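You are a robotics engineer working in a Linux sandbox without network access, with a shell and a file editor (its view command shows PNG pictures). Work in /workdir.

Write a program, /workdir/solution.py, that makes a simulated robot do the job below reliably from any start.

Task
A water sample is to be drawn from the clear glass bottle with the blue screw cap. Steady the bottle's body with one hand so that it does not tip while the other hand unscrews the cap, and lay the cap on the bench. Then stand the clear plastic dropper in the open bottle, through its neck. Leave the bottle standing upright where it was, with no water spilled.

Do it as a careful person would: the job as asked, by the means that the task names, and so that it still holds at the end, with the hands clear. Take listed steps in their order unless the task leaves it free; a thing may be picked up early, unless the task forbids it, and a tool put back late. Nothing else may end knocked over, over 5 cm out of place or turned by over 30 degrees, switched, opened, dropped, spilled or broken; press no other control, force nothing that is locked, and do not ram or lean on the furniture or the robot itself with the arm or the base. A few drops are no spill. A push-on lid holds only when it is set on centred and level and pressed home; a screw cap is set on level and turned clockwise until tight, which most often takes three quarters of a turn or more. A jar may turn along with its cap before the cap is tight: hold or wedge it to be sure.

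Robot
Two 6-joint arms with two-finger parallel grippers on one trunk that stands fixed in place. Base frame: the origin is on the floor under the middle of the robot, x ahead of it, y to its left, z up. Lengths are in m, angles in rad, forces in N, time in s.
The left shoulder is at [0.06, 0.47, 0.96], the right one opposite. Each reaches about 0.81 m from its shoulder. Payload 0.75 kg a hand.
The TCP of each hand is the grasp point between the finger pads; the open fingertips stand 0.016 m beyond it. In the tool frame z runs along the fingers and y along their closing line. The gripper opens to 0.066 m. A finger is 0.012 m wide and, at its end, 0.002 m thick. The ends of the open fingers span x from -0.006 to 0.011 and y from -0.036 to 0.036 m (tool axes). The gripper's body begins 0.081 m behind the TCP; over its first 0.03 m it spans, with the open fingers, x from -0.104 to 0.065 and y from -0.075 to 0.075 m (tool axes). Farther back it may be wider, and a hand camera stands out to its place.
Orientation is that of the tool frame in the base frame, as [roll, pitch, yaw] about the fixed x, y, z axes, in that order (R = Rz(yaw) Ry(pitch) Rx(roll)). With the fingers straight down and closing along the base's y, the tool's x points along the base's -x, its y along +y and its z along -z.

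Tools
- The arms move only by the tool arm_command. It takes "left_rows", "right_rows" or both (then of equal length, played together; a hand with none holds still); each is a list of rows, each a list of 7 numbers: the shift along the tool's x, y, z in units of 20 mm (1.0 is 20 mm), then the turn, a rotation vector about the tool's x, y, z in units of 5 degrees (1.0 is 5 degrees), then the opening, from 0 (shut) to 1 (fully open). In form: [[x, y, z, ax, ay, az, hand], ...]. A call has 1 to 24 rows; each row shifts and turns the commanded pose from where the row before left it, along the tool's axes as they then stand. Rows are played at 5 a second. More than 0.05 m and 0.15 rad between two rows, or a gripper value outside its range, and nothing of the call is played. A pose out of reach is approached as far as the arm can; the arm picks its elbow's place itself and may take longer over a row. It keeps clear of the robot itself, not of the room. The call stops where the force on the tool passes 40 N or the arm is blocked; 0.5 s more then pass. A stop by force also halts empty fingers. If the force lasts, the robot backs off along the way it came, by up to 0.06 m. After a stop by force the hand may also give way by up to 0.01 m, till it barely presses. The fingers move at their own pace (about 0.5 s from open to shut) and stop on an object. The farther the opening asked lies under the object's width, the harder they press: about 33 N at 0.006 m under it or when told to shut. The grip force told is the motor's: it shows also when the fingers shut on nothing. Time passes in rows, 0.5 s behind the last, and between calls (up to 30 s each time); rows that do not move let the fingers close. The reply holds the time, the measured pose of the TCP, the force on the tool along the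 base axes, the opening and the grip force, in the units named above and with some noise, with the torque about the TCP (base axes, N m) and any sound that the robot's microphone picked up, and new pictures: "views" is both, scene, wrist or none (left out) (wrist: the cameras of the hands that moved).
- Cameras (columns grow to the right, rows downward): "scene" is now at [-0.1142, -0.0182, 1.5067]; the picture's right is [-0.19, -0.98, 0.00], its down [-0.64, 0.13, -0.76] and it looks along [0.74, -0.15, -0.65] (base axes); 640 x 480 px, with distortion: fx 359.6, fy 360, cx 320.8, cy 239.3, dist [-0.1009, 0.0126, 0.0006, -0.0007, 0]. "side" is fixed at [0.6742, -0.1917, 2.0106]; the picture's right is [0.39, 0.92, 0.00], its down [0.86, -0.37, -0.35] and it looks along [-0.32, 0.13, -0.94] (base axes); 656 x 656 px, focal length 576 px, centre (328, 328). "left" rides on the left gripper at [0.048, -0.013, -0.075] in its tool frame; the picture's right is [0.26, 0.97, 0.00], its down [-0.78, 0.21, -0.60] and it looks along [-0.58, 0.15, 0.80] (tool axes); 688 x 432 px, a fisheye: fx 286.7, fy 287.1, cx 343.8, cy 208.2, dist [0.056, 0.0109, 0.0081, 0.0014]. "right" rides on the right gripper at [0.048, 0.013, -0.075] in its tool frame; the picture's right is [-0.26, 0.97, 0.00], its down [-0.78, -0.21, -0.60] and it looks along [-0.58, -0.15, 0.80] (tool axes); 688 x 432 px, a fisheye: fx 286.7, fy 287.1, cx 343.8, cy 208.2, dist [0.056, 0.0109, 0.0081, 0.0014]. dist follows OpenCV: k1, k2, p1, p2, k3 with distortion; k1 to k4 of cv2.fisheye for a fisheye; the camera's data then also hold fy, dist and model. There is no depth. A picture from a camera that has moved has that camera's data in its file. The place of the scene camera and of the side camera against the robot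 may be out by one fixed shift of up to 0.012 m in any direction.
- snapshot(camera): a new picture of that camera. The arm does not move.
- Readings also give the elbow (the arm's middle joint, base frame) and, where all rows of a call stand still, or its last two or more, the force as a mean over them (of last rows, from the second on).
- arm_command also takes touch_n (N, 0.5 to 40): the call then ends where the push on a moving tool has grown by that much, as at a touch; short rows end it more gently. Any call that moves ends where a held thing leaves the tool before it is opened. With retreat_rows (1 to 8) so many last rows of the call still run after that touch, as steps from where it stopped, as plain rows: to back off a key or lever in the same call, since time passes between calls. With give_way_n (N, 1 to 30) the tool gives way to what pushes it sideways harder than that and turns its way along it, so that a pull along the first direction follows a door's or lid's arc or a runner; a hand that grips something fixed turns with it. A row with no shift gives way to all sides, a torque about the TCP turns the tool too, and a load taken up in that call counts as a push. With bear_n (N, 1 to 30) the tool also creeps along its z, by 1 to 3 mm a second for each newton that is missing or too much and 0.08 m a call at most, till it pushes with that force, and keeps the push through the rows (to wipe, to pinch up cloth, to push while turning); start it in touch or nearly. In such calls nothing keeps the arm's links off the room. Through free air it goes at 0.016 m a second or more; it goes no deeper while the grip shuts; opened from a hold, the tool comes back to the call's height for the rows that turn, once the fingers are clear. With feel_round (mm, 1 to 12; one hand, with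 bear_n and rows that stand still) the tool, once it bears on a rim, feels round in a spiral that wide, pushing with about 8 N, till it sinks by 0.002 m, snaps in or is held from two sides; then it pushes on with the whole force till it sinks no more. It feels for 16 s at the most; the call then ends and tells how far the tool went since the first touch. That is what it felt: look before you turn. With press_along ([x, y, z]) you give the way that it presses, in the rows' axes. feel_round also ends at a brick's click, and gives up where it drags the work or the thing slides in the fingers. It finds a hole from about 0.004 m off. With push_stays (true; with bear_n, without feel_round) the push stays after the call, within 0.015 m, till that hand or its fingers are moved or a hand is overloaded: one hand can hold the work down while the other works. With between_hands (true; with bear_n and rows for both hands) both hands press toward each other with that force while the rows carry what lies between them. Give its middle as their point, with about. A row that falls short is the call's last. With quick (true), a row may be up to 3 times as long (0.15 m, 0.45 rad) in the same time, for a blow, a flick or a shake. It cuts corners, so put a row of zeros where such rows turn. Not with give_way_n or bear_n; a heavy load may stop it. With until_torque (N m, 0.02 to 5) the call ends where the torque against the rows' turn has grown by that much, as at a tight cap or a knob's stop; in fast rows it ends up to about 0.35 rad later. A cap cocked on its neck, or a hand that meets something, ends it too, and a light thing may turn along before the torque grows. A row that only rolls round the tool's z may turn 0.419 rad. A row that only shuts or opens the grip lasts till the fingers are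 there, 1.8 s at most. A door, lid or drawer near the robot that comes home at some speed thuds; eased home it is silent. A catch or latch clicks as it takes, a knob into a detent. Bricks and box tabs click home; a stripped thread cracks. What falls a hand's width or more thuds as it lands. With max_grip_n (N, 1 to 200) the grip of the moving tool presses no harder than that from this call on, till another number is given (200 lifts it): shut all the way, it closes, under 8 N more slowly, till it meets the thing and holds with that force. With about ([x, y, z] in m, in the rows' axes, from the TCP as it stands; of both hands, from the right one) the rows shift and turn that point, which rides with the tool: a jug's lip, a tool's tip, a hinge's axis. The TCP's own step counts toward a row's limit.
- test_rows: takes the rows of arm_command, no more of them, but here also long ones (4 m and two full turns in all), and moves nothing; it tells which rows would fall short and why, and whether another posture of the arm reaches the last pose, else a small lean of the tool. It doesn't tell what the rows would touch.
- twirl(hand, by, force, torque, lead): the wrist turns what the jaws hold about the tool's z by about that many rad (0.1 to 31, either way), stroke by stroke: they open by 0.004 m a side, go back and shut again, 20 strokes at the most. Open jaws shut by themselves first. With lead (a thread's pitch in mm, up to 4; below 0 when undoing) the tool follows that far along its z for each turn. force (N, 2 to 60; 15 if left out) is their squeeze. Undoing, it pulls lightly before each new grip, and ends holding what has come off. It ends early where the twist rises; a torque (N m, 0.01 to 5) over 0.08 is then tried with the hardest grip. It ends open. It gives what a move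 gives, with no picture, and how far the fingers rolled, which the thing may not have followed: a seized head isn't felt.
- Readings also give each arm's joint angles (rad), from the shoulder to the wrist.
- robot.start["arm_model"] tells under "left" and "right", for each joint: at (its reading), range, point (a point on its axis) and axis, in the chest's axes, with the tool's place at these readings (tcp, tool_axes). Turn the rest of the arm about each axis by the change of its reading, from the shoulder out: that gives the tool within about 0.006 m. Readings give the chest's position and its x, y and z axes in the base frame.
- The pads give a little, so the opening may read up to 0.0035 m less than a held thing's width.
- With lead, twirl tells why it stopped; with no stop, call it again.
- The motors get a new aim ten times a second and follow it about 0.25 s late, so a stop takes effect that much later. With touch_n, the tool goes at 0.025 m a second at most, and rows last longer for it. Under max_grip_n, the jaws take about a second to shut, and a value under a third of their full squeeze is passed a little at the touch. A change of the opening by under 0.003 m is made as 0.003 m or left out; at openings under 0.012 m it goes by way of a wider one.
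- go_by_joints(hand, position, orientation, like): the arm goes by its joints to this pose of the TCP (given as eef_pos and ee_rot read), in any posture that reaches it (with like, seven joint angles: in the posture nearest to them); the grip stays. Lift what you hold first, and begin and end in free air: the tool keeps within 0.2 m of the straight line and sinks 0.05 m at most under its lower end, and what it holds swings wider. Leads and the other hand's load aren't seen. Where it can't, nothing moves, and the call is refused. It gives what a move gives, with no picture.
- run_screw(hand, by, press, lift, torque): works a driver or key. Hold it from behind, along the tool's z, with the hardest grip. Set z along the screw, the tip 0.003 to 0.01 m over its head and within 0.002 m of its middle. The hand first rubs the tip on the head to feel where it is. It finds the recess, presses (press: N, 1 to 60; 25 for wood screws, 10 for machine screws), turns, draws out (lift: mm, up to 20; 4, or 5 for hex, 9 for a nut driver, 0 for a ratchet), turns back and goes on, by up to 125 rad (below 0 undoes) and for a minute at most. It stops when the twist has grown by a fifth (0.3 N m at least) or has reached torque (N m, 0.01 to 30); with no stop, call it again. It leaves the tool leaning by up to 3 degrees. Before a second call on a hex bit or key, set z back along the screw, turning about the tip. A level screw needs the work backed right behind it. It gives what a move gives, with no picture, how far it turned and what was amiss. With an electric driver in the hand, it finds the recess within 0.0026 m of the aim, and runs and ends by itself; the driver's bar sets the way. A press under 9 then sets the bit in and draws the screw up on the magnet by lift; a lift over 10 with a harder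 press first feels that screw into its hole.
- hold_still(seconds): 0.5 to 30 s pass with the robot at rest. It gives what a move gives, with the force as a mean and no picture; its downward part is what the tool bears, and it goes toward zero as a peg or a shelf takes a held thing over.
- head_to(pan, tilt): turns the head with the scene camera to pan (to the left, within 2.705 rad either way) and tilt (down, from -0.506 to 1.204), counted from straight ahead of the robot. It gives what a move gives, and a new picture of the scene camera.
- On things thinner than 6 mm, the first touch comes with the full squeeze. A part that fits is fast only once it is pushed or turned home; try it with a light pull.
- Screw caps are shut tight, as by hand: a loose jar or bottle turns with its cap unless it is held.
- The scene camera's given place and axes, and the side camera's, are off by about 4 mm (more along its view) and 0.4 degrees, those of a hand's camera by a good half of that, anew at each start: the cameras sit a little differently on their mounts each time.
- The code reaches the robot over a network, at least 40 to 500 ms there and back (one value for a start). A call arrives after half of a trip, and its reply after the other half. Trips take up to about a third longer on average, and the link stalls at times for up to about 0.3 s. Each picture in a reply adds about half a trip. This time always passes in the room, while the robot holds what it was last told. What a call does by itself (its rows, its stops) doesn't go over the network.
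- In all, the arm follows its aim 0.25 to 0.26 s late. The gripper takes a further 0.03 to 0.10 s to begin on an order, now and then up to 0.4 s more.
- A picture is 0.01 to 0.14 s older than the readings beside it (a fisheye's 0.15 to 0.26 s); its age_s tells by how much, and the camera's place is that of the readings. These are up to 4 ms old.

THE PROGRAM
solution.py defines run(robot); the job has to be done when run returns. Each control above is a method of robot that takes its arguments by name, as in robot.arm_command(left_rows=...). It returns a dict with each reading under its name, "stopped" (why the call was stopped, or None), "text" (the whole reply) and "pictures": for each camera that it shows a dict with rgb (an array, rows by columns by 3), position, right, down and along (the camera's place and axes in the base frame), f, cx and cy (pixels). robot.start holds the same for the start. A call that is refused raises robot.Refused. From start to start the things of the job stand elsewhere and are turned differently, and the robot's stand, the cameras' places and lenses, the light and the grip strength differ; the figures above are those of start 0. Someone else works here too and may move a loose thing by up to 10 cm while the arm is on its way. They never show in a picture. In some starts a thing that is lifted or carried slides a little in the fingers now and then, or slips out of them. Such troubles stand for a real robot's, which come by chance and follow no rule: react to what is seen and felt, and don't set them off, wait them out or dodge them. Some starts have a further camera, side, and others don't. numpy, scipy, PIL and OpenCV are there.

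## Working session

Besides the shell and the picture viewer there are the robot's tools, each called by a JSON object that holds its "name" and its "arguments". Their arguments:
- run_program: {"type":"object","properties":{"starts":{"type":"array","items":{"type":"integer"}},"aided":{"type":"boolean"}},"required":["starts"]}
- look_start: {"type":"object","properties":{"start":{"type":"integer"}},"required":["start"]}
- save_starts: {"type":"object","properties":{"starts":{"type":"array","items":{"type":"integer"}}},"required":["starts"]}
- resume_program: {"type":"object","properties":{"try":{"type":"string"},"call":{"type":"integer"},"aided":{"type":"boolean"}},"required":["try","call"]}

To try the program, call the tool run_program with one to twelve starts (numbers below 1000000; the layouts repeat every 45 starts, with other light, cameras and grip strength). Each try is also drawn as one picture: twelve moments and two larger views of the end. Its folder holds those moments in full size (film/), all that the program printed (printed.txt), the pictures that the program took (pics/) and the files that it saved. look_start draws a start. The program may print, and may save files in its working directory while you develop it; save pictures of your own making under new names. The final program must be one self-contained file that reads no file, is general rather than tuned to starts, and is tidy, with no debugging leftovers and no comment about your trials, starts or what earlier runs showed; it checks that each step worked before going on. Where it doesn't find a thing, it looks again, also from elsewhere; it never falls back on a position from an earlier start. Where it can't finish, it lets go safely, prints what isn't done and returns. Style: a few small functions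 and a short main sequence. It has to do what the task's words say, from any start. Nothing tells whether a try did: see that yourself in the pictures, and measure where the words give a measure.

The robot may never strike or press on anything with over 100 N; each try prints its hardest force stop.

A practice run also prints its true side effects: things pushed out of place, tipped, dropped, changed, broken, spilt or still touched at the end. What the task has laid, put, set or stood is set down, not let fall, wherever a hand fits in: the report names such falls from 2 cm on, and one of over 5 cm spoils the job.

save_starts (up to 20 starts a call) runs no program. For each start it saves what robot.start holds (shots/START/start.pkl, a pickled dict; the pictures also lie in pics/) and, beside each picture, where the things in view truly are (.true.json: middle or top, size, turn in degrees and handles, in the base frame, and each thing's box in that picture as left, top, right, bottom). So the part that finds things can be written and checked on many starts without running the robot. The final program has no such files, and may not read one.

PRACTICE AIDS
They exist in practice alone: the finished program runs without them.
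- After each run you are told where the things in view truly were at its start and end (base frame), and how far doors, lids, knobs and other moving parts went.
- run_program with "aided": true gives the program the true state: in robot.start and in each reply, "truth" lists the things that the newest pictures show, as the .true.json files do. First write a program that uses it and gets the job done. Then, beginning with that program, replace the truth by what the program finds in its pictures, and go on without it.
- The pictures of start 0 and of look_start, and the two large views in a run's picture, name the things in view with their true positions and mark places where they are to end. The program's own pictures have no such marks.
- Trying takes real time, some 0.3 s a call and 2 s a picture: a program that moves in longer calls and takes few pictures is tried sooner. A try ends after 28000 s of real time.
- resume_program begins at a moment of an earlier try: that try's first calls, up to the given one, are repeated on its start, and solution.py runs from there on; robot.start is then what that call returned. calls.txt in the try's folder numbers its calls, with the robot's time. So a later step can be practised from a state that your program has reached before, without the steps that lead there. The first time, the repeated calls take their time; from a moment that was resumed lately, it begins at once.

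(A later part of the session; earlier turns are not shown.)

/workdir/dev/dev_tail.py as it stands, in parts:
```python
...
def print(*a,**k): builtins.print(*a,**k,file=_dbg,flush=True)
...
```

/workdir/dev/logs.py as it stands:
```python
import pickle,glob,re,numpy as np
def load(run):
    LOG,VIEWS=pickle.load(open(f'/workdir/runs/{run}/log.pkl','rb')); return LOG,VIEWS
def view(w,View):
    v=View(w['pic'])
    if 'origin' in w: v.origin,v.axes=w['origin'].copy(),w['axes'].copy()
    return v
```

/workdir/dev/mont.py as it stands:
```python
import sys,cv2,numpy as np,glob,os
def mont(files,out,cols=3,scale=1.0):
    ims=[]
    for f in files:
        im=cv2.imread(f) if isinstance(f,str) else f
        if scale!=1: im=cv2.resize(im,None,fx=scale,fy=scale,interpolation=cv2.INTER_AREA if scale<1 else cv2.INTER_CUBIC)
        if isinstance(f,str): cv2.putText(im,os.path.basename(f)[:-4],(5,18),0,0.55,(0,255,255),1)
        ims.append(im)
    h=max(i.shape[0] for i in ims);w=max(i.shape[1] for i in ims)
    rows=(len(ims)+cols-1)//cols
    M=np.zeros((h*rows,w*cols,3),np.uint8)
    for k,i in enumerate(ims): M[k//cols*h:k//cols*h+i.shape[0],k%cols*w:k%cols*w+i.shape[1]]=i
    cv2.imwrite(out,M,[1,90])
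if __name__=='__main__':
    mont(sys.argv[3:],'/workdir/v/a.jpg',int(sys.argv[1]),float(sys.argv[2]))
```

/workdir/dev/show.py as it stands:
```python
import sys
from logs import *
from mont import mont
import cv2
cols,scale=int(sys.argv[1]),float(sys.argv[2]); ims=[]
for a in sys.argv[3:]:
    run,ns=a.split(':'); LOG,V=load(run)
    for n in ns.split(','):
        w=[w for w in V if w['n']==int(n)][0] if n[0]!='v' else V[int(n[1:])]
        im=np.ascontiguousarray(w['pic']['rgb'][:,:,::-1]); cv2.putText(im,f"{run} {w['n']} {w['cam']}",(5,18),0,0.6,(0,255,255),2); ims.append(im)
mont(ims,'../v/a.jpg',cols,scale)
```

```bash
cd /workdir/runs; for s in 0 2 11; do echo "== $s"; cut -c1-215 014_start$s/dbg.txt | head -42; done
```

```text
== 0
   bottle score 0.79 [ 0.576 -0.102  1.038]
   dropper score 0.54
[2]   dropper (array([ 0.46 , -0.004,  0.916]), 117) dropper [0.458, -0.015, 0.917] yaw 115.0 tilt 0;
[ 0.44  -0.18   1.039] right left
[3] r travel [ 0.439 -0.199  1.111]  w 0.0661 F [-1 -1  6] b [ -5 -18  -2  13   0 -10] t 11.1
      dq [  5.  18.   2. -13.   0.  10.]
   bottle score 0.79 [ 0.569 -0.102  1.037]
[4]   bottle [ 0.569 -0.102  1.039] mount [-0.262  0.913  2.261] shift 2.0 twist [-0.2 -0.9  2. ] lab bottle [0.563, -0.11, 0.978] yaw 121.0 tilt 0;
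[5] r mv [ 0.488 -0.163  1.1  ] err [-0.1 -0.8  0.1] [-0.1 -0.  -0. ] w 0.0661 F [-10  -6  -2] b [ -5 -16  -3  15  -1 -11] t 14.1
   bottle score 0.85 [ 0.566 -0.104  1.04 ]
[6]   bottle [ 0.566 -0.104  1.039] mount [-0.262  0.913  2.261] shift 1.5 twist [-0.6 -1.1  1.8] lab bottle [0.563, -0.11, 0.978] yaw 121.0 tilt 0;
[8] r mv [ 0.518 -0.14   1.026] err [ 0.3 -0.3  0.3] [ 0.1  0.1 -0.3] w 0.0661 F [2 1 7] b [  0 -12  -2  -6  -8  14] t 18.6
   bottle score 0.65 [ 0.559 -0.105  1.04 ]
[9]   bottle [ 0.564 -0.102  1.039] mount [-0.262  0.913  2.261] shift 1.5 twist [-2.5 -2.2  0.4] lab bottle [0.563, -0.11, 0.978] yaw 121.0 tilt 0;
[11] r mv [ 0.56  -0.104  1.025] err [-0.   0.9 -1.2] [-0.2  0.1  0.2] w 0.0661 F [14 12 -5] b [ -1 -23   9  -1 -11   9] t 23.4
[12]   r grip 0.066 -> 0.0661
[13] r mv [ 0.559 -0.107  1.009] err [-0.9 -2.1  6.4] [ 0.3 -0.5 -0.1] w 0.0661 F [-1  1  8] b [ -1 -23   9  -1 -11   9] t 27.6
[14]   r grip 0.000 -> 0.0619
[15]      ~~ lab bottle [0.563, -0.111, 0.978] -> [0.469, -0.164, 0.979] 124.0 47
[15]      ~~ cap [0.563, -0.111, 1.039] -> [0.434, -0.191, 1.02] 124.0 47
[16]      ~~ lab bottle [0.469, -0.164, 0.979] -> [0.46, -0.172, 0.979] 123.0 46
[16]      ~~ cap [0.434, -0.191, 1.02] -> [0.425, -0.199, 1.021] 123.0 46
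[16] r mv [ 0.435 -0.185  1.024] err [-1.2 -2.1  8.8] [ 1.3 -0.8 -0.2] w 0.0418 F [13  8 -5] b [ -1 -23   9  -1 -11   9] t 36.7
[17]      ~~ lab bottle [0.46, -0.172, 0.979] -> [0.511, -0.277, 0.945] -45.0 90
[17]      ~~ cap [0.425, -0.199, 1.021] -> [0.468, -0.319, 0.945] -45.0 90
[17]   r grip 0.066 -> 0.0657
[18]      ~~ lab bottle [0.511, -0.277, 0.945] -> [0.543, -0.316, 0.941] 19.0 100
[18]      ~~ cap [0.468, -0.319, 0.945] -> [0.498, -0.356, 0.93] 19.0 100
[18] r mv [ 0.432 -0.186  1.035] err [-2.8 -1.   4.8] [ 0.5 -0.8  0.3] w 0.0657 F [  0   0 -11] b [ -1 -10   0   8   1   4] t 40.7
[19] r mv [ 0.391 -0.22   1.033] err [ 0.4 -1.2  2.6] [ 0.4 -0.2 -0.4] w 0.0657 F [12  7 -7] b [ 0 -4  0 -2  2  8] t 43.3
[20] r mv [ 0.343 -0.254  1.124] err [-0.2  0.6 -6. ] [-0.5  0.6 -0.4] w 0.0657 F [-7 -5 -8] b [ -9 -11  -9  15   4 -14] t 46.1
[21] r travel [ 0.307 -0.479  1.161]  w 0.0657 F [ -9   2 -11] b [ 2 -9 -6  3  2  2] t 50.7
      dq [-11.  -1.  -3.  12.   2. -16.]
[22] l travel [ 0.357 -0.036  1.108]  w 0.0661 F [-10  17  -8] b [ -1 -26  12  -9 -16  -6] t 55.6
      dq [  1.  26. -12.   9.  16.   6.]
   bottle score 0.37 [ 0.466 -0.203  1.043]
FAILURE the bottle is not where it was seen
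[24]   l grip 0.066 -> 0.0661
[25] l travel [0.315 0.468 1.164]  w 0.0661 F [11 -2 10] b [1 4 4 0 0 5] t 62.6
      dq [ -3. -30.   8.  -9. -17. -11.]
   bottle score 0.43 [ 0.533 -0.111  1.037]
   bottle score 0.39 [0.449 0.166 1.038]
== 2
   bottle score 0.78 [ 0.587 -0.128  1.038]
   dropper score 0.47
[2]   dropper (array([ 0.5  , -0.022,  0.916]), 24) dropper [0.499, -0.015, 0.917] yaw 24.0 tilt 0;
[ 0.43  -0.17   1.039] right left
[3] r travel [ 0.446 -0.221  1.113]  w 0.066 F [2 0 7] b [  1 -13   0   7 -11  -1] t 9.2
      dq [-1. 13. -0. -8. 11.  1.]
   bottle score 0.79 [ 0.571 -0.107  1.037]
[4]   bottle [ 0.571 -0.107  1.039] mount [-0.617 -2.127  2.33 ] shift 2.0 twist [1.8 1.1 0.1] lab bottle [0.569, -0.119, 0.978] yaw 94.0 tilt 0;
[6] r mv [ 0.49  -0.165  1.099] err [ 0.   0.5 -0.5] [-0.1  0.1  0. ] w 0.066 F [ 0  1 -9] b [ -5 -20  -1  15  -6  -6] t 13.1
   bottle score 0.86 [ 0.568 -0.108  1.04 ]
[7]   bottle [ 0.568 -0.108  1.039] mount [-0.617 -2.127  2.33 ] shift 1.5 twist [ 1.8  1.1 -0.2] lab bottle [0.569, -0.119, 0.978] yaw 94.0 tilt 0;
[9] r mv [ 0.519 -0.144  1.024] err [ 0.  -1.  -2.1] [-0.4  0.4  0. ] w 0.066 F [-5 -3  0] b [  1 -19  -3   3  -5   3] t 17.3
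   bottle score 0.65 [ 0.564 -0.109  1.038]
[10]   bottle [ 0.567 -0.107  1.039] mount [-0.617 -2.127  2.33 ] shift 1.5 twist [-0.3  0.3 -2.5] lab bottle [0.569, -0.119, 0.978] yaw 94.0 tilt 0;
[12] r mv [ 0.563 -0.109  1.025] err [ 0.2  0.6 -1.1] [-0.3 -0.1 -0.1] w 0.066 F [-13 -12   1] b [  1 -18  -4  -7  -3  11] t 21.3
[13]   r grip 0.066 -> 0.066
[14] r mv [ 0.564 -0.109  1.008] err [0.7 0.1 5. ] [ 0.1 -0.3  0.2] w 0.066 F [3 1 8] b [  1 -18  -4  -7  -3  11] t 25.2
[15]   r grip 0.000 -> 0.0608
[16]      ~~ lab bottle [0.569, -0.119, 0.978] -> [0.468, -0.158, 0.98] 104.0 44
[16]      ~~ cap [0.568, -0.119, 1.039] -> [0.434, -0.183, 1.024] 104.0 44
[17]      ~~ lab bottle [0.468, -0.158, 0.98] -> [0.453, -0.165, 0.98] 104.0 43
[17]      ~~ cap [0.434, -0.183, 1.024] -> [0.419, -0.191, 1.024] 104.0 43
[17] r mv [ 0.428 -0.172  1.024] err [ 1.9  1.4 10.5] [ 0.6 -1.3 -0.1] w 0.0416 F [14 11 -3] b [  1 -18  -4  -7  -3  11] t 33.9
[18]      ~~ lab bottle [0.453, -0.165, 0.98] -> [0.477, -0.261, 0.945] -57.0 90
[18]      ~~ cap [0.419, -0.191, 1.024] -> [0.426, -0.294, 0.945] -57.0 90
[18]   r grip 0.066 -> 0.066
[19]      ~~ lab bottle [0.477, -0.261, 0.945] -> [0.519, -0.326, 0.945] 123.0 90
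[19]      ~~ cap [0.426, -0.294, 0.945] -> [0.468, -0.359, 0.945] 123.0 90
[19] r mv [ 0.426 -0.172  1.036] err [-1.5 -0.2  5.6] [ 0.4 -0.6  0.3] w 0.066 F [  0   1 -13] b [ 1 -6 -6  3  0  5] t 36.8
[20] r mv [ 0.384 -0.205  1.031] err [-0.1  0.   1.3] [ 0.1 -0.4 -0.2] w 0.066 F [11 10 -6] b [-3 -6 -7 -8  8 15] t 39.3
[21] r mv [ 0.337 -0.244  1.128] err [-0.2 -1.2 -2.5] [-0.8  0.3 -0.7] w 0.066 F [-8 -7 -9] b [-13  -8  -8  15  -1 -15] t 42.1
[22] r travel [ 0.3   -0.469  1.161]  w 0.066 F [-10   1 -12] b [ -1 -11  -1  -8  -4   1] t 46.6
      dq [-11.   3.  -6.  23.   3. -16.]
[23] l travel [ 0.346 -0.024  1.107]  w 0.066 F [-8 15 -7] b [  7 -18  -6 -15  -2  14] t 51.3
      dq [ -7.  18.   6.  21.   2. -14.]
   bottle score 0.25 [ 0.431 -0.215  1.047]
FAILURE the bottle is not where it was seen
[25]   l grip 0.066 -> 0.066
[26] l mv [ 0.342 -0.023  1.118] err [-0.5 -0.9 -2. ] [ 0.3  0.1 -0.4] w 0.066 F [-8 16 -9] b [  7 -22  -5 -11  -4   6] t 54.3
[27] l travel [0.291 0.472 1.167]  w 0.066 F [10 -2  7] b [-1  3  4  4 -4 -2] t 59.0
      dq [  8. -25.  -9. -15.   0.   9.]
   bottle score 0.44 [0.458 0.062 1.036]
== 11
   bottle score 0.81 [ 0.593 -0.103  1.038]
   dropper score 0.65
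[2]   dropper (array([0.356, 0.062, 0.916]), 33) dropper [0.358, 0.05, 0.917] yaw 34.0 tilt 0;
[ 0.41  -0.15   1.039] right left
[3] r travel [ 0.454 -0.199  1.112]  w 0.0659 F [1 0 7] b [ -5 -11  -5  14  -3 -11] t 9.2
      dq [  5.  11.   5. -14.   3.  11.]
   bottle score 0.79 [ 0.588 -0.107  1.036]
[4]   bottle [ 0.588 -0.107  1.039] mount [0.599 0.707 1.164] shift 3.0 twist [ 0.5  2.  -0.7] lab bottle [0.587, -0.114, 0.978] yaw 128.0 tilt 0;
[6] r mv [ 0.505 -0.162  1.102] err [-0.6  1.   2.5] [ 0.4 -0.5 -0.2] w 0.0659 F [16  9  5] b [ -5 -12  -2  15  -1  -9] t 13.4
   bottle score 0.85 [ 0.587 -0.108  1.04 ]
[7]   bottle [ 0.587 -0.108  1.039] mount [0.599 0.707 1.164] shift 2.0 twist [ 0.6  2.  -0.7] lab bottle [0.587, -0.114, 0.978] yaw 128.0 tilt 0;
[9] r mv [ 0.536 -0.14   1.026] err [-1.7  1.7  0.5] [ 0.  -0.3  0.2] w 0.0659 F [14  9 -5] b [ -2 -16  -1  -5  -3   9] t 17.5
   bottle score 0.62 [ 0.582 -0.11   1.043]
[10]   bottle [ 0.587 -0.107  1.039] mount [0.599 0.707 1.164] shift 2.0 twist [-0.2  1.5  0.1] lab bottle [0.587, -0.114, 0.978] yaw 128.0 tilt 0;
[12] r mv [ 0.582 -0.11   1.026] err [-0.2  0.4  0.2] [-0.2 -0.1 -0.1] w 0.0659 F [ 0 -2 -7] b [  1 -17  -2  -1  -6   9] t 21.9
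[13]   r grip 0.066 -> 0.0659
[14] r mv [ 0.583 -0.111  1.01 ] err [ 0.8 -0.3  6.7] [ 0.3 -0.8 -0. ] w 0.0659 F [0 0 8] b [  1 -17  -2  -1  -6   9] t 26.2
[15]   r grip 0.000 -> 0.065
[16]      ~~ lab bottle [0.587, -0.114, 0.978] -> [0.475, -0.133, 0.979] 136.0 43
[16]      ~~ cap [0.587, -0.114, 1.039] -> [0.443, -0.16, 1.024] 136.0 43
[17]      ~~ lab bottle [0.475, -0.133, 0.979] -> [0.429, -0.144, 0.979] 139.0 44
[17]      ~~ cap [0.443, -0.16, 1.024] -> [0.397, -0.172, 1.023] 139.0 44
[17] r mv [ 0.408 -0.155  1.027] err [ 1.5 -1.9 14.2] [ 1.2 -2.1 -0.3] w 0.0397 F [14  8 -1] b [  1 -17  -2  -1  -6   9] t 35.7
[18]      ~~ lab bottle [0.429, -0.144, 0.979] -> [0.406, -0.153, 0.968] 135.0 65
[18]      ~~ cap [0.397, -0.172, 1.023] -> [0.362, -0.186, 0.994] 135.0 65
[18]   r grip 0.066 -> 0.0657
[19] r mv [ 0.407 -0.157  1.034] err [-0.6 -1.6  4. ] [ 0.5 -0.3 -0.1] w 0.0657 F [ -1  -2 -13] b [ 3 -6 -6 -1 -3  6] t 38.7
[20]      ~~ lab bottle [0.409, -0.153, 0.97] -> [0.398, -0.164, 0.945] 129.0 90
[20]      ~~ cap [0.368, -0.186, 0.999] -> [0.351, -0.202, 0.945] 129.0 90
[20] r mv [ 0.366 -0.19   1.033] err [-1.5  2.3  3.2] [ 0.2 -0.8  0.4] w 0.0657 F [ 9 10 -3] b [-4 -5 -4  0  6 13] t 41.2
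[21] r mv [ 0.323 -0.234  1.124] err [ 0.4 -1.4 -5.7] [-0.6  0.9 -0.8] w 0.0657 F [-7 -5 -9] b [ -6 -10 -10  15   0 -13] t 44.0
[22] r travel [ 0.295 -0.47   1.161]  w 0.0657 F [-10   1 -11] b [ 7 -9 -7 -6  1  4] t 48.7
      dq [-13.  -1.  -3.  21.  -2. -17.]
[23] l travel [ 0.329 -0.005  1.107]  w 0.0659 F [-8 15 -6] b [  2 -16  -9 -11  -1   1] t 53.0
      dq [-2. 16.  9. 11.  1. -1.]
   bottle score 0.32 [ 0.434 -0.193  1.052]
FAILURE the bottle is not where it was seen
[25]   l grip 0.066 -> 0.0659
[26] l mv [ 0.33  -0.006  1.12 ] err [ 0.8 -1.3 -0.3] [ 0.2 -0.2 -0.1] w 0.0659 F [-8 16 -9] b [  2 -23   0 -15  -6   1] t 56.2
[27] l travel [0.295 0.465 1.163]  w 0.0659 F [ 9 -1  6] b [ 9  4 -4 -1  3  2] t 60.7
      dq [ -7. -27.   3. -14.  -9.  -1.]
   bottle score 0.43 [0.494 0.034 1.038]
```

View /workdir/runs/014_start0/film.png

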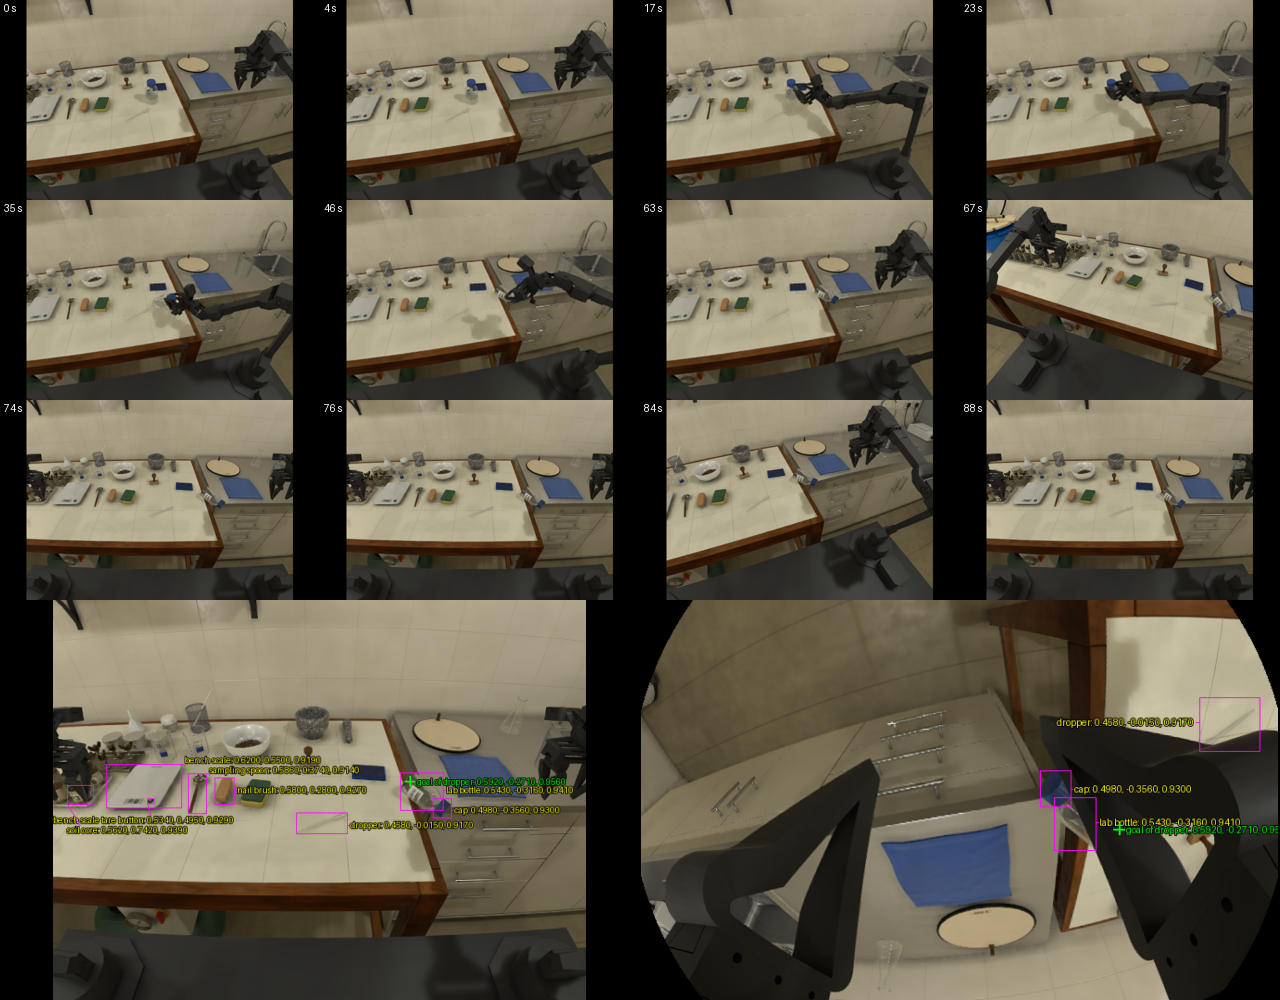

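```bash
cd /workdir/runs; for s in 5 10; do echo "== $s"; grep -v "dq \[" 014_start$s/dbg.txt | grep -v " mv \| grip \|travel" | cut -c1-175 | head -90; done; for s in 6 8 9 12 14 15 16; do echo "== $s";  grep "FAIL\|STOP\|REACH\|SOUND\|pick\|lay\|fetch\|TIP" 014_start$s/dbg.txt | cut -c1-110; grep SEAT 014_start$s/dbg.txt | tail -1; done
```

```text
== 5
   bottle score 0.68 [ 0.603 -0.111  1.039]
   dropper score 0.50
[2]   dropper (array([0.44 , 0.096, 0.916]), 120) dropper [0.428, 0.096, 0.917] yaw 117.0 tilt 0;
[ 0.42  -0.16   1.039] right left
   bottle score 0.70 [ 0.599 -0.105  1.038]
[4]   bottle [ 0.599 -0.105  1.039] mount [ 1.065 -0.95   1.766] shift 1.0 twist [-0.7 -3.3  0.8] lab bottle [0.581, -0.107, 0.978] yaw -24.0 tilt 0;
   bottle score 0.61 [ 0.598 -0.107  1.039]
[6]   bottle [ 0.598 -0.107  1.039] mount [ 2.058 -1.629  2.157] shift 1.5 twist [-0.7 -3.   1. ] lab bottle [0.581, -0.107, 0.978] yaw -24.0 tilt 0;
   bottle score 0.66 [ 0.586 -0.112  1.039]
[9]   bottle [ 0.597 -0.105  1.039] mount [ 2.058 -1.629  2.157] shift 1.5 twist [-1.8 -3.1  2.7] lab bottle [0.581, -0.107, 0.978] yaw -24.0 tilt 0;
[14]      ~~ lab bottle [0.581, -0.107, 0.978] -> [0.449, -0.149, 0.979] -20.0 1
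[14]      ~~ cap [0.581, -0.107, 1.039] -> [0.45, -0.15, 1.039] -20.0 1
[15]      ~~ lab bottle [0.449, -0.149, 0.979] -> [0.403, -0.163, 0.981] -18.0 1
[15]      ~~ cap [0.45, -0.15, 1.039] -> [0.404, -0.164, 1.042] -18.0 1
   bottle score 0.74 [ 0.423 -0.159  1.041]
[22]   bottle [ 0.423 -0.159  1.039] mount [-2.147  3.432 -0.284] shift -2.0 twist [ 1.2 -6.5 -2.6] lab bottle [0.402, -0.163, 0.978] yaw -18.0 tilt 0;
   bottle score 0.76 [ 0.42  -0.154  1.04 ]
[25]   bottle [ 0.42  -0.154  1.039] mount [-2.147  3.432 -0.284] shift -3.0 twist [ 1.1 -6.3 -2.3] lab bottle [0.402, -0.163, 0.978] yaw -18.0 tilt 0;
   bottle score 0.66 [ 0.421 -0.15   1.042]
[28]   bottle [ 0.422 -0.153  1.039] mount [-1.889  2.756 -0.761] shift -3.0 twist [ 0.9 -6.6 -3.1] lab bottle [0.402, -0.163, 0.978] yaw -18.0 tilt 0;
   bottle score 0.77 [ 0.414 -0.168  1.036]
[35]   bottle [ 0.414 -0.168  1.039] mount [ 2.058 -1.629  2.157] shift 5.0 twist [-0.4 -2.8 -0. ] lab bottle [0.402, -0.162, 0.978] yaw -18.0 tilt 0;
   bottle score 0.75 [ 0.41  -0.168  1.044]
[39]   bottle [ 0.41  -0.168  1.039] mount [ 2.058 -1.629  2.157] shift 0.5 twist [-0.5 -2.1  0.3] lab bottle [0.403, -0.162, 0.978] yaw -18.0 tilt 0;
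[55]      ~~ cap [0.402, -0.163, 1.044] -> [0.402, -0.162, 1.058] 122.0 1
[56]      ~~ cap [0.402, -0.162, 1.058] -> [0.403, -0.161, 1.088] 122.0 1
[57]      ~~ cap [0.403, -0.161, 1.088] -> [0.317, -0.238, 1.113] 128.0 1
[63]      ~~ cap [0.316, -0.239, 1.113] -> [0.324, -0.053, 1.083] 143.0 0
[64]      ~~ cap [0.324, -0.053, 1.083] -> [0.342, -0.035, 0.96] 144.0 1
[66]      ~~ cap [0.34, -0.031, 0.96] -> [0.339, -0.033, 0.933] 144.0 1
   bottle score 0.58 [ 0.415 -0.168  1.043]
   bottle score 0.41 [ 0.413 -0.162  1.039]
[80]   bottle [ 0.413 -0.162  1.039] mount [ 2.058 -1.629  2.157] shift 0.5 twist [ 0.1 -2.9  0.5] lab bottle [0.403, -0.162, 0.978] yaw -17.0 tilt 0;
   bottle score 0.43 [ 0.414 -0.164  1.038]
[83]   bottle [ 0.414 -0.164  1.039] mount [ 2.058 -1.629  2.157] shift 1.0 twist [-0.1 -3.   0.7] lab bottle [0.403, -0.162, 0.978] yaw -17.0 tilt 0;
[92]      ~~ lab bottle [0.403, -0.162, 0.978] -> [0.531, -0.12, 0.979] -23.0 1
[93]      ~~ lab bottle [0.531, -0.12, 0.979] -> [0.583, -0.104, 0.979] -24.0 2
[96]      ~~ lab bottle [0.583, -0.105, 0.98] -> [0.538, -0.136, 1.001] -24.0 1
[97]      ~~ lab bottle [0.538, -0.136, 1.001] -> [0.478, -0.175, 0.978] -26.0 0
   bottle score 0.40 [ 0.496 -0.182  1.039]
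   dropper score 0.50
[100]   dropper (array([0.438, 0.1  , 0.916]), 120) dropper [0.428, 0.096, 0.917] yaw 117.0 tilt 0;
pick inf left (-0.064, 0.0, 0, 0)
fetch left (-0.055, 0.25, 0, 3.141592653589793)
   dropper score 0.72
[102]   dropper (array([0.442, 0.108, 0.916]), 117) dropper [0.428, 0.096, 0.917] yaw 117.0 tilt 0;
   dropper score 0.39
[105]   dropper (array([0.446, 0.102, 0.916]), 118) dropper [0.428, 0.096, 0.917] yaw 117.0 tilt 0;
[116]      ~~ dropper [0.428, 0.096, 0.917] -> [0.426, 0.097, 0.959] 117.0 2
lay (array([0.416, 0.102, 0.916]), np.float64(1.6594885173533083))
[117]      ~~ dropper [0.426, 0.097, 0.959] -> [0.4, 0.112, 0.973] 94.0 2
[118]      ~~ dropper [0.4, 0.112, 0.973] -> [0.401, 0.099, 0.929] 93.0 1
   dropper score 0.54
[131]   dropper (array([0.41 , 0.096, 0.916]), 96) dropper [0.4, 0.097, 0.917] yaw 94.0 tilt 0;
pick 0.30310031723091196 right (-0.064, 0.52, 0, 0)
   dropper score 0.60
[133]   dropper (array([0.414, 0.094, 0.916]), 96) dropper [0.4, 0.097, 0.917] yaw 94.0 tilt 0;
   dropper score 0.61
[137]   dropper (array([0.414, 0.09 , 0.916]), 95) dropper [0.4, 0.097, 0.917] yaw 94.0 tilt 0;
[146]      ~~ dropper [0.4, 0.097, 0.917] -> [0.4, 0.097, 0.948] 95.0 0
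[147]      ~~ dropper [0.4, 0.097, 0.948] -> [0.36, 0.039, 1.089] 95.0 1
[148]      ~~ dropper [0.36, 0.039, 1.089] -> [0.489, -0.175, 1.155] -161.0 89
[150]      ~~ dropper [0.49, -0.175, 1.154] -> [0.496, -0.217, 1.161] -126.0 89
      SEAT  | pivot 10 yaw 0.5 aside -2 score 12 | pivot 10 yaw 0.5 aside -2 score 12
   bottle score 0.56 [ 0.484 -0.178  1.037]
[153]      ~~ dropper [0.5, -0.215, 1.154] -> [0.495, -0.235, 1.165] -51.0 90
[154]      ~~ dropper [0.495, -0.235, 1.165] -> [0.497, -0.231, 1.156] -113.0 90
      SEAT  | pivot 0 yaw 2.0 aside 2 score 16 | pivot 8 yaw -0.5 aside 1 score 11
   bottle score 0.34 [ 0.487 -0.179  1.038]
[156]      ~~ dropper [0.497, -0.231, 1.156] -> [0.488, -0.201, 1.158] -114.0 90
      SEAT  | pivot 12 yaw 0.0 aside -2 score 17 | pivot 12 yaw 0.0 aside -2 score 12
   bottle score 0.85 [ 0.485 -0.178  1.038]
[158]      ~~ dropper [0.488, -0.201, 1.158] -> [0.481, -0.174, 1.16] -117.0 90
      SEAT  | pivot 12 yaw -0.5 aside -2 score 12 | pivot 13 yaw -1.0 aside -2 score 12
   bottle score 0.45 [ 0.487 -0.178  1.038]
FAILURE the dropper sits askew in the hand
[160]      ~~ dropper [0.482, -0.174, 1.16] -> [0.364, 0.043, 1.082] 95.0 1
[162]      ~~ dropper [0.363, 0.044, 1.082] -> [0.409, 0.069, 0.965] 94.0 1
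[163]      ~~ dropper [0.409, 0.069, 0.965] -> [0.405, 0.098, 0.923] 95.0 1
   bottle score 0.40 [ 0.496 -0.182  1.039]
   dropper score 0.50
[173]   dropper (array([0.414, 0.102, 0.916]), 99) dropper [0.404, 0.098, 0.917] yaw 95.0 tilt 0;
pick 0.5110585958403783 right (-0.064, 0.52, 0, 0)
   dropper score 0.67
[175]   dropper (array([0.416, 0.096, 0.916]), 96) dropper [0.404, 0.098, 0.917] yaw 95.0 tilt 0;
   dropper score 0.68
[178]   dropper (array([0.416, 0.094, 0.916]), 95) dropper [0.404, 0.098, 0.917] yaw 95.0 tilt 0;
[186]      ~~ dropper [0.404, 0.099, 0.92] -> [0.404, 0.098, 0.947] 96.0 1
[187]      ~~ dropper [0.404, 0.098, 0.947] -> [0.364, 0.04, 1.084] 95.0 1
[188]      ~~ dropper [0.364, 0.04, 1.084] -> [0.49, -0.175, 1.162] -150.0 89
== 10
   bottle score 0.79 [ 0.452 -0.034  1.038]
   dropper score 0.47
[2]   dropper (array([ 0.448, -0.216,  0.916]), 222) dropper [0.447, -0.224, 0.917] yaw -136.0 tilt 0;
[ 0.38  -0.12   1.039] left left
   bottle score 0.73 [ 0.457 -0.048  1.041]
[4]   bottle [ 0.457 -0.048  1.039] mount [-2.542 -0.236  0.728] shift -1.5 twist [ 0.5 -0.1  0.1] lab bottle [0.451, -0.039, 0.978] yaw 29.0 tilt 0;
   bottle score 0.84 [ 0.452 -0.048  1.046]
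[7]   bottle [ 0.452 -0.048  1.039] mount [-2.542 -0.236  0.728] shift -9.0 twist [-1.3  0.2  0.1] lab bottle [0.451, -0.039, 0.978] yaw 29.0 tilt 0;
   bottle score 0.67 [ 0.449 -0.041  1.032]
[9]   bottle [ 0.453 -0.046  1.039] mount [-2.427 -0.605  0.297] shift -9.0 twist [ 0.9  0.2 -0.6] lab bottle [0.451, -0.039, 0.978] yaw 29.0 tilt 0;
[18]      ~~ lab bottle [0.452, -0.038, 0.978] -> [0.381, -0.109, 0.979] 20.0 1
[18]      ~~ cap [0.452, -0.038, 1.039] -> [0.383, -0.109, 1.039] 20.0 1
   bottle score 0.54 [ 0.384 -0.1    1.033]
[26]   bottle [ 0.384 -0.1    1.039] mount [0. 0. 0.] shift 6.5 twist [ 0.2  1.3 -3.1] lab bottle [0.381, -0.108, 0.978] yaw 18.0 tilt 0;
   bottle score 0.73 [ 0.372 -0.102  1.043]
[30]   bottle [ 0.372 -0.102  1.039] mount [ 2.263  0.539 -0.301] shift 2.5 twist [ 0.8  2.7 -3.2] lab bottle [0.381, -0.108, 0.978] yaw 18.0 tilt 0;
[48]      ~~ cap [0.382, -0.108, 1.049] -> [0.383, -0.107, 1.077] 156.0 1
[49]      ~~ cap [0.383, -0.107, 1.077] -> [0.308, -0.192, 1.103] 159.0 2
[50]      ~~ lab bottle [0.382, -0.108, 0.978] -> [0.449, -0.038, 0.978] 27.0 1
[56]      ~~ cap [0.308, -0.193, 1.104] -> [0.523, -0.261, 1.082] 133.0 1
[57]      ~~ cap [0.523, -0.261, 1.082] -> [0.551, -0.243, 0.958] 132.0 2
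[58]      ~~ cap [0.551, -0.243, 0.958] -> [0.551, -0.245, 0.93] 132.0 2
   bottle score 0.55 [ 0.45  -0.032  1.037]
   dropper score 0.47
[70]   dropper (array([ 0.44 , -0.222,  0.916]), 222) dropper [0.447, -0.224, 0.917] yaw -136.0 tilt 0;
pick 0.9289329855885975 right (-0.064, 0.0, 0, 0)
   dropper score 0.33
[72]   dropper None dropper [0.447, -0.224, 0.917] yaw -136.0 tilt 0;
FAILURE the dropper is not where it was seen
   bottle score 0.55 [ 0.45  -0.032  1.037]
   dropper score 0.49
[77]   dropper (array([ 0.44 , -0.222,  0.916]), 42) dropper [0.447, -0.224, 0.917] yaw -136.0 tilt 0;
pick 0.20197731732057406 right (-0.064, 0.35, 0, 0)
   dropper score 0.36
[79]   dropper None dropper [0.447, -0.224, 0.917] yaw -136.0 tilt 0;
FAILURE the dropper is not where it was seen
   bottle score 0.55 [ 0.45  -0.032  1.037]
   dropper score 0.47
[84]   dropper (array([ 0.45 , -0.214,  0.916]), 222) dropper [0.447, -0.224, 0.917] yaw -136.0 tilt 0;
pick 0.9111053426934309 right (-0.064, 0.0, 0, 0)
   dropper score 0.34
[86]   dropper None dropper [0.447, -0.224, 0.917] yaw -136.0 tilt 0;
FAILURE the dropper is not where it was seen
== 6
pick 0.20412819805337673 left (-0.064, 0.17, 0, 0)
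      TIP [-1.  3. 18.] BULB [  2.  -3. 147.] dropper [0.485, -0.024, 1.141] yaw 116.0 tilt 87; lab bottle [0.
      TIP [ -2.   4. -51.] BULB [ 2. -4. 78.] dropper [0.484, -0.024, 1.072] yaw 117.0 tilt 86; lab bottle [0.
      TIP [   0.    1. -124.] BULB [ 3. -6.  5.] dropper [0.486, -0.026, 0.999] yaw 114.0 tilt 87; lab bottle 
      SEAT  | pivot 2 yaw -2.0 aside 0 score 80 | pivot 2 yaw -2.0 aside 0 score 77
== 8
pick 0.3675765051875462 left (-0.064, 0.0, 0, 0)
      TIP [-2.  0. 16.] BULB [ -2.   0. 145.] dropper [0.512, 0.068, 1.139] yaw -157.0 tilt 90; lab bottle [0.
      TIP [  2.   0. -55.] BULB [ 2.  0. 75.] dropper [0.516, 0.068, 1.069] yaw -152.0 tilt 90; lab bottle [0.
      TIP [   2.    0. -127.] BULB [2. 0. 4.] dropper [0.516, 0.068, 0.997] yaw 146.0 tilt 90; lab bottle [0.5
      SEAT  | pivot -1 yaw -0.5 aside 0 score 195 | pivot -1 yaw -0.5 aside 0 score 178
== 9
pick 0.5237319310491948 right (-0.064, 0.17, 0.15, 0)
      TIP [-3.  1. 17.] BULB [  2.   5. 146.] dropper [0.573, -0.121, 1.14] yaw -146.0 tilt 87; lab bottle [0.
      TIP [ -2.   1. -55.] BULB [ 1.  4. 74.] dropper [0.573, -0.121, 1.068] yaw -143.0 tilt 88; lab bottle [0
      TIP [  -3.   -2. -125.] BULB [2. 3. 4.] dropper [0.573, -0.123, 0.998] yaw -136.0 tilt 87; lab bottle [0
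      SEAT  | pivot 4 yaw -1.5 aside 0 score 85 | pivot 2 yaw -0.5 aside -1 score 80
== 12
pick 0.2492319768564442 right (-0.064, 0.17, 0, 0)
      TIP [-3. -1. 21.] BULB [  0.   3. 150.] dropper [0.474, -0.21, 1.144] yaw -125.0 tilt 88; lab bottle [0.
      TIP [ -2.  -0. -45.] BULB [-2.  2. 84.] dropper [0.473, -0.21, 1.078] yaw -106.0 tilt 89; lab bottle [0.
      TIP [   3.    1. -117.] BULB [ 3.  3. 12.] dropper [0.478, -0.209, 1.006] yaw -90.0 tilt 89; lab bottle 
      SEAT  | pivot -1 yaw -2.0 aside 2 score 120 | pivot -1 yaw -2.0 aside 2 score 122
== 14
pick 0.3295802616175618 left (-0.064, 0.0, 0, 0)
      TIP [ 1. -1. 16.] BULB [  1.  -1. 145.] dropper [0.411, -0.121, 1.139] yaw -119.0 tilt 90; lab bottle [0
      TIP [  2.  -2. -57.] BULB [ 2. -2. 73.] dropper [0.412, -0.122, 1.067] yaw -96.0 tilt 90; lab bottle [0.
      TIP [   2.   -2. -125.] BULB [ 2. -0.  4.] dropper [0.412, -0.121, 0.998] yaw -74.0 tilt 91; lab bottle 
      SEAT  | pivot -12 yaw 2.0 aside 1 score 107 | pivot -5 yaw 3.0 aside 1 score 84
== 15
pick 0.21829057450669484 left (-0.064, 0.35, 0, 0)
FAILURE the dropper is not where it was seen
pick 0.21096284126725748 left (-0.064, 0.35, 0, 0)
      TIP [ 1. -9. 20.] BULB [  2.  -4. 149.] dropper [0.415, -0.071, 1.143] yaw -103.0 tilt 88; lab bottle [0
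      TIP [  4.  -7. -50.] BULB [ 3. -5. 79.] dropper [0.416, -0.071, 1.073] yaw -61.0 tilt 89; lab bottle [0.
      TIP [  -0.  -10. -123.] BULB [ 0. -5.  6.] dropper [0.413, -0.072, 1.0] yaw -99.0 tilt 88; lab bottle [0
      SEAT  | pivot 2 yaw 3.0 aside -2 score 54 | pivot 2 yaw 3.0 aside -2 score 78
== 16
pick 1.2389939702107728 right (-0.064, 0.35, -0.15, 0)
fetch left (-0.055, 0.25, 0, 3.141592653589793)
lay (array([0.436, 0.078, 0.916]), np.float64(1.2580627893946128))
pick 0.6697867423835682 right (-0.064, 0.35, -0.15, 0)
      TIP [-4. -2. 18.] BULB [  4.   1. 147.] dropper [0.554, -0.074, 1.141] yaw -162.0 tilt 86; lab bottle [0
      TIP [ -4.   1. -51.] BULB [ 5.  3. 78.] dropper [0.554, -0.072, 1.072] yaw -171.0 tilt 86; lab bottle [0
      TIP [  -3.   -0. -122.] BULB [6. 2. 7.] dropper [0.555, -0.073, 1.001] yaw -167.0 tilt 86; lab bottle [0
      SEAT  | pivot 3 yaw 1.5 aside 1 score 53 | pivot 3 yaw 1.5 aside 1 score 54
```

```bash
cd /workdir/dev; sed -n '/^\[84\]/,/^\[98\]/p' ../runs/014_start5/dbg.txt | cut -c1-170; grep -B3 -A1 FAIL ../runs/014_start15/dbg.txt | cut -c1-170; grep SEAT ../runs/014_start1[45]/dbg.txt; python3 - <<'EOF'
from logs import *
for r in ('014_start5','014_start14','014_start15'):
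    LOG,V=load(r); print(r,[(w['n'],w['cam'],w.get('width')) for w in V if 0.008<w.get('width',1)<0.014])
EOF
python3 show.py 3 0.95 014_start10:70,72,79 014_start5:151,157,85
```

```text
[68] l mv [0.238 0.068 0.982] err [ 1.1  0.5 -0.2] [-0.1 -0.2  0.2] w 0.0656 F [ 0  0 -9] b [  3 -17  -5  -7  -3   7] t 144.9
   dropper score 0.10
[69]   dropper None dropper [0.377, 0.094, 0.914] yaw -18.0 tilt 108;
FAILURE the dropper is not where it was seen
[70]   l grip 0.066 -> 0.0656
../runs/014_start14/dbg.txt:      SEAT  | pivot -4 yaw 2.5 aside 2 score 79 | pivot -4 yaw 2.5 aside 2 score 79
../runs/014_start14/dbg.txt:      SEAT  | pivot -6 yaw 3.5 aside 0 score 101 | pivot -5 yaw 3.0 aside 1 score 86
../runs/014_start14/dbg.txt:      SEAT  | pivot -12 yaw 2.0 aside 1 score 107 | pivot -5 yaw 3.0 aside 1 score 84
../runs/014_start15/dbg.txt:      SEAT  | pivot 2 yaw 3.0 aside -2 score 88 | pivot 2 yaw 3.0 aside -2 score 88
../runs/014_start15/dbg.txt:      SEAT  | pivot 2 yaw 2.0 aside -1 score 95 | pivot 2 yaw 2.0 aside -1 score 90
../runs/014_start15/dbg.txt:      SEAT  | pivot 2 yaw 3.0 aside -2 score 54 | pivot 2 yaw 3.0 aside -2 score 78
014_start5 [(152, 'right', 0.0118), (155, 'right', 0.0118), (157, 'right', 0.0118), (159, 'right', 0.0118), (192, 'right', 0.0118), (195, 'right', 0.0118), (197, 'right', 0.0118), (199, 'right', 0.0118), (237, 'right', 0.0118), (240, 'right', 0.0118), (243, 'right', 0.0118), (245, 'right', 0.0118)]
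014_start14 [(86, 'left', 0.0109), (88, 'left', 0.0109), (90, 'left', 0.0109), (92, 'left', 0.0109), (94, 'left', 0.0109), (96, 'left', 0.0109)]
014_start15 [(96, 'left', 0.0118), (98, 'left', 0.0118), (100, 'left', 0.0118), (102, 'left', 0.0118), (105, 'left', 0.0118), (108, 'left', 0.0118)]Traceback (most recent call last):
  File "/workdir/dev/show.py", line 9, in <module>
    w=[w for w in V if w['n']==int(n)][0] if n[0]!='v' else V[int(n[1:])]
      ~~~~~~~~~~~~~~~~~~~~~~~~~~~~~~~~^^^
IndexError: list index out of range
```

```bash
cd /workdir/dev; awk -F'[][]' '$2>=84 && $2<=98' ../runs/014_start5/dbg.txt | cut -c1-170; python3 show.py 3 0.95 014_start10:70,72,79 014_start5:152,157,192 014_start14:90 014_start15:96,100
```

```text
[85] r mv [ 0.369 -0.205  1.033] err [-0.  -1.9  7.4] [ 0.4 -0.7 -0.5] w 0.0657 F [ 9  6 -8] b [ 5 -1 -5 -3 -3  3] t 185.8
[88] r mv [ 0.409 -0.167  1.03 ] err [-1.3  0.8  4.1] [ 0.2 -0.4  0.5] w 0.0657 F [ -1   2 -11] b [  7  -9  -6  14   3 -13] t 190.6
[89]   r grip 0.066 -> 0.0657
[90] r mv [ 0.412 -0.166  1.008] err [2.  1.2 5.1] [ 0.6 -0.9 -0.2] w 0.066 F [-1 -1 12] b [  7  -9  -6  14   3 -13] t 195.3
[91]   r grip 0.000 -> 0.0657
[92]      ~~ lab bottle [0.403, -0.162, 0.978] -> [0.531, -0.12, 0.979] -23.0 1
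[93]      ~~ lab bottle [0.531, -0.12, 0.979] -> [0.583, -0.104, 0.979] -24.0 2
[93] r mv [ 0.593 -0.107  1.01 ] err [-0.1  1.6 -1.2] [ 0.3  0.3 -0. ] w 0.0657 F [-15  -8   4] b [  7  -9  -6  14   3 -13] t 205.3
[94]   r grip 0.066 -> 0.066
[95] r mv [ 0.594 -0.107  1.011] err [  1.4  -0.2 -19.2] [-0.7  1.7 -0.3] w 0.066 F [  1   0 -14] b [  7 -36  -9   4   1 -12] t 208.9
[96]      ~~ lab bottle [0.583, -0.105, 0.98] -> [0.538, -0.136, 1.001] -24.0 1
[96] r mv [ 0.547 -0.14   1.032] err [-0.8 -0.3  2.2] [-0.2 -0.1  0.1] w 0.066 F [13 11 -8] b [  7 -29 -10   9  -6 -12] t 211.7
[97]      ~~ lab bottle [0.538, -0.136, 1.001] -> [0.478, -0.175, 0.978] -26.0 0
[97] r mv [ 0.495 -0.173  1.138] err [-4.7  1.2  8.4] [ 0.9 -0.9  0.4] w 0.066 F [-11  -7  -7] b [  2 -10 -18   4   4 -10] t 214.6
[98] r travel [ 0.311 -0.474  1.159]  w 0.066 F [-1  0  2] b [ 15 -10 -18 -10   6  13] t 219.2
```

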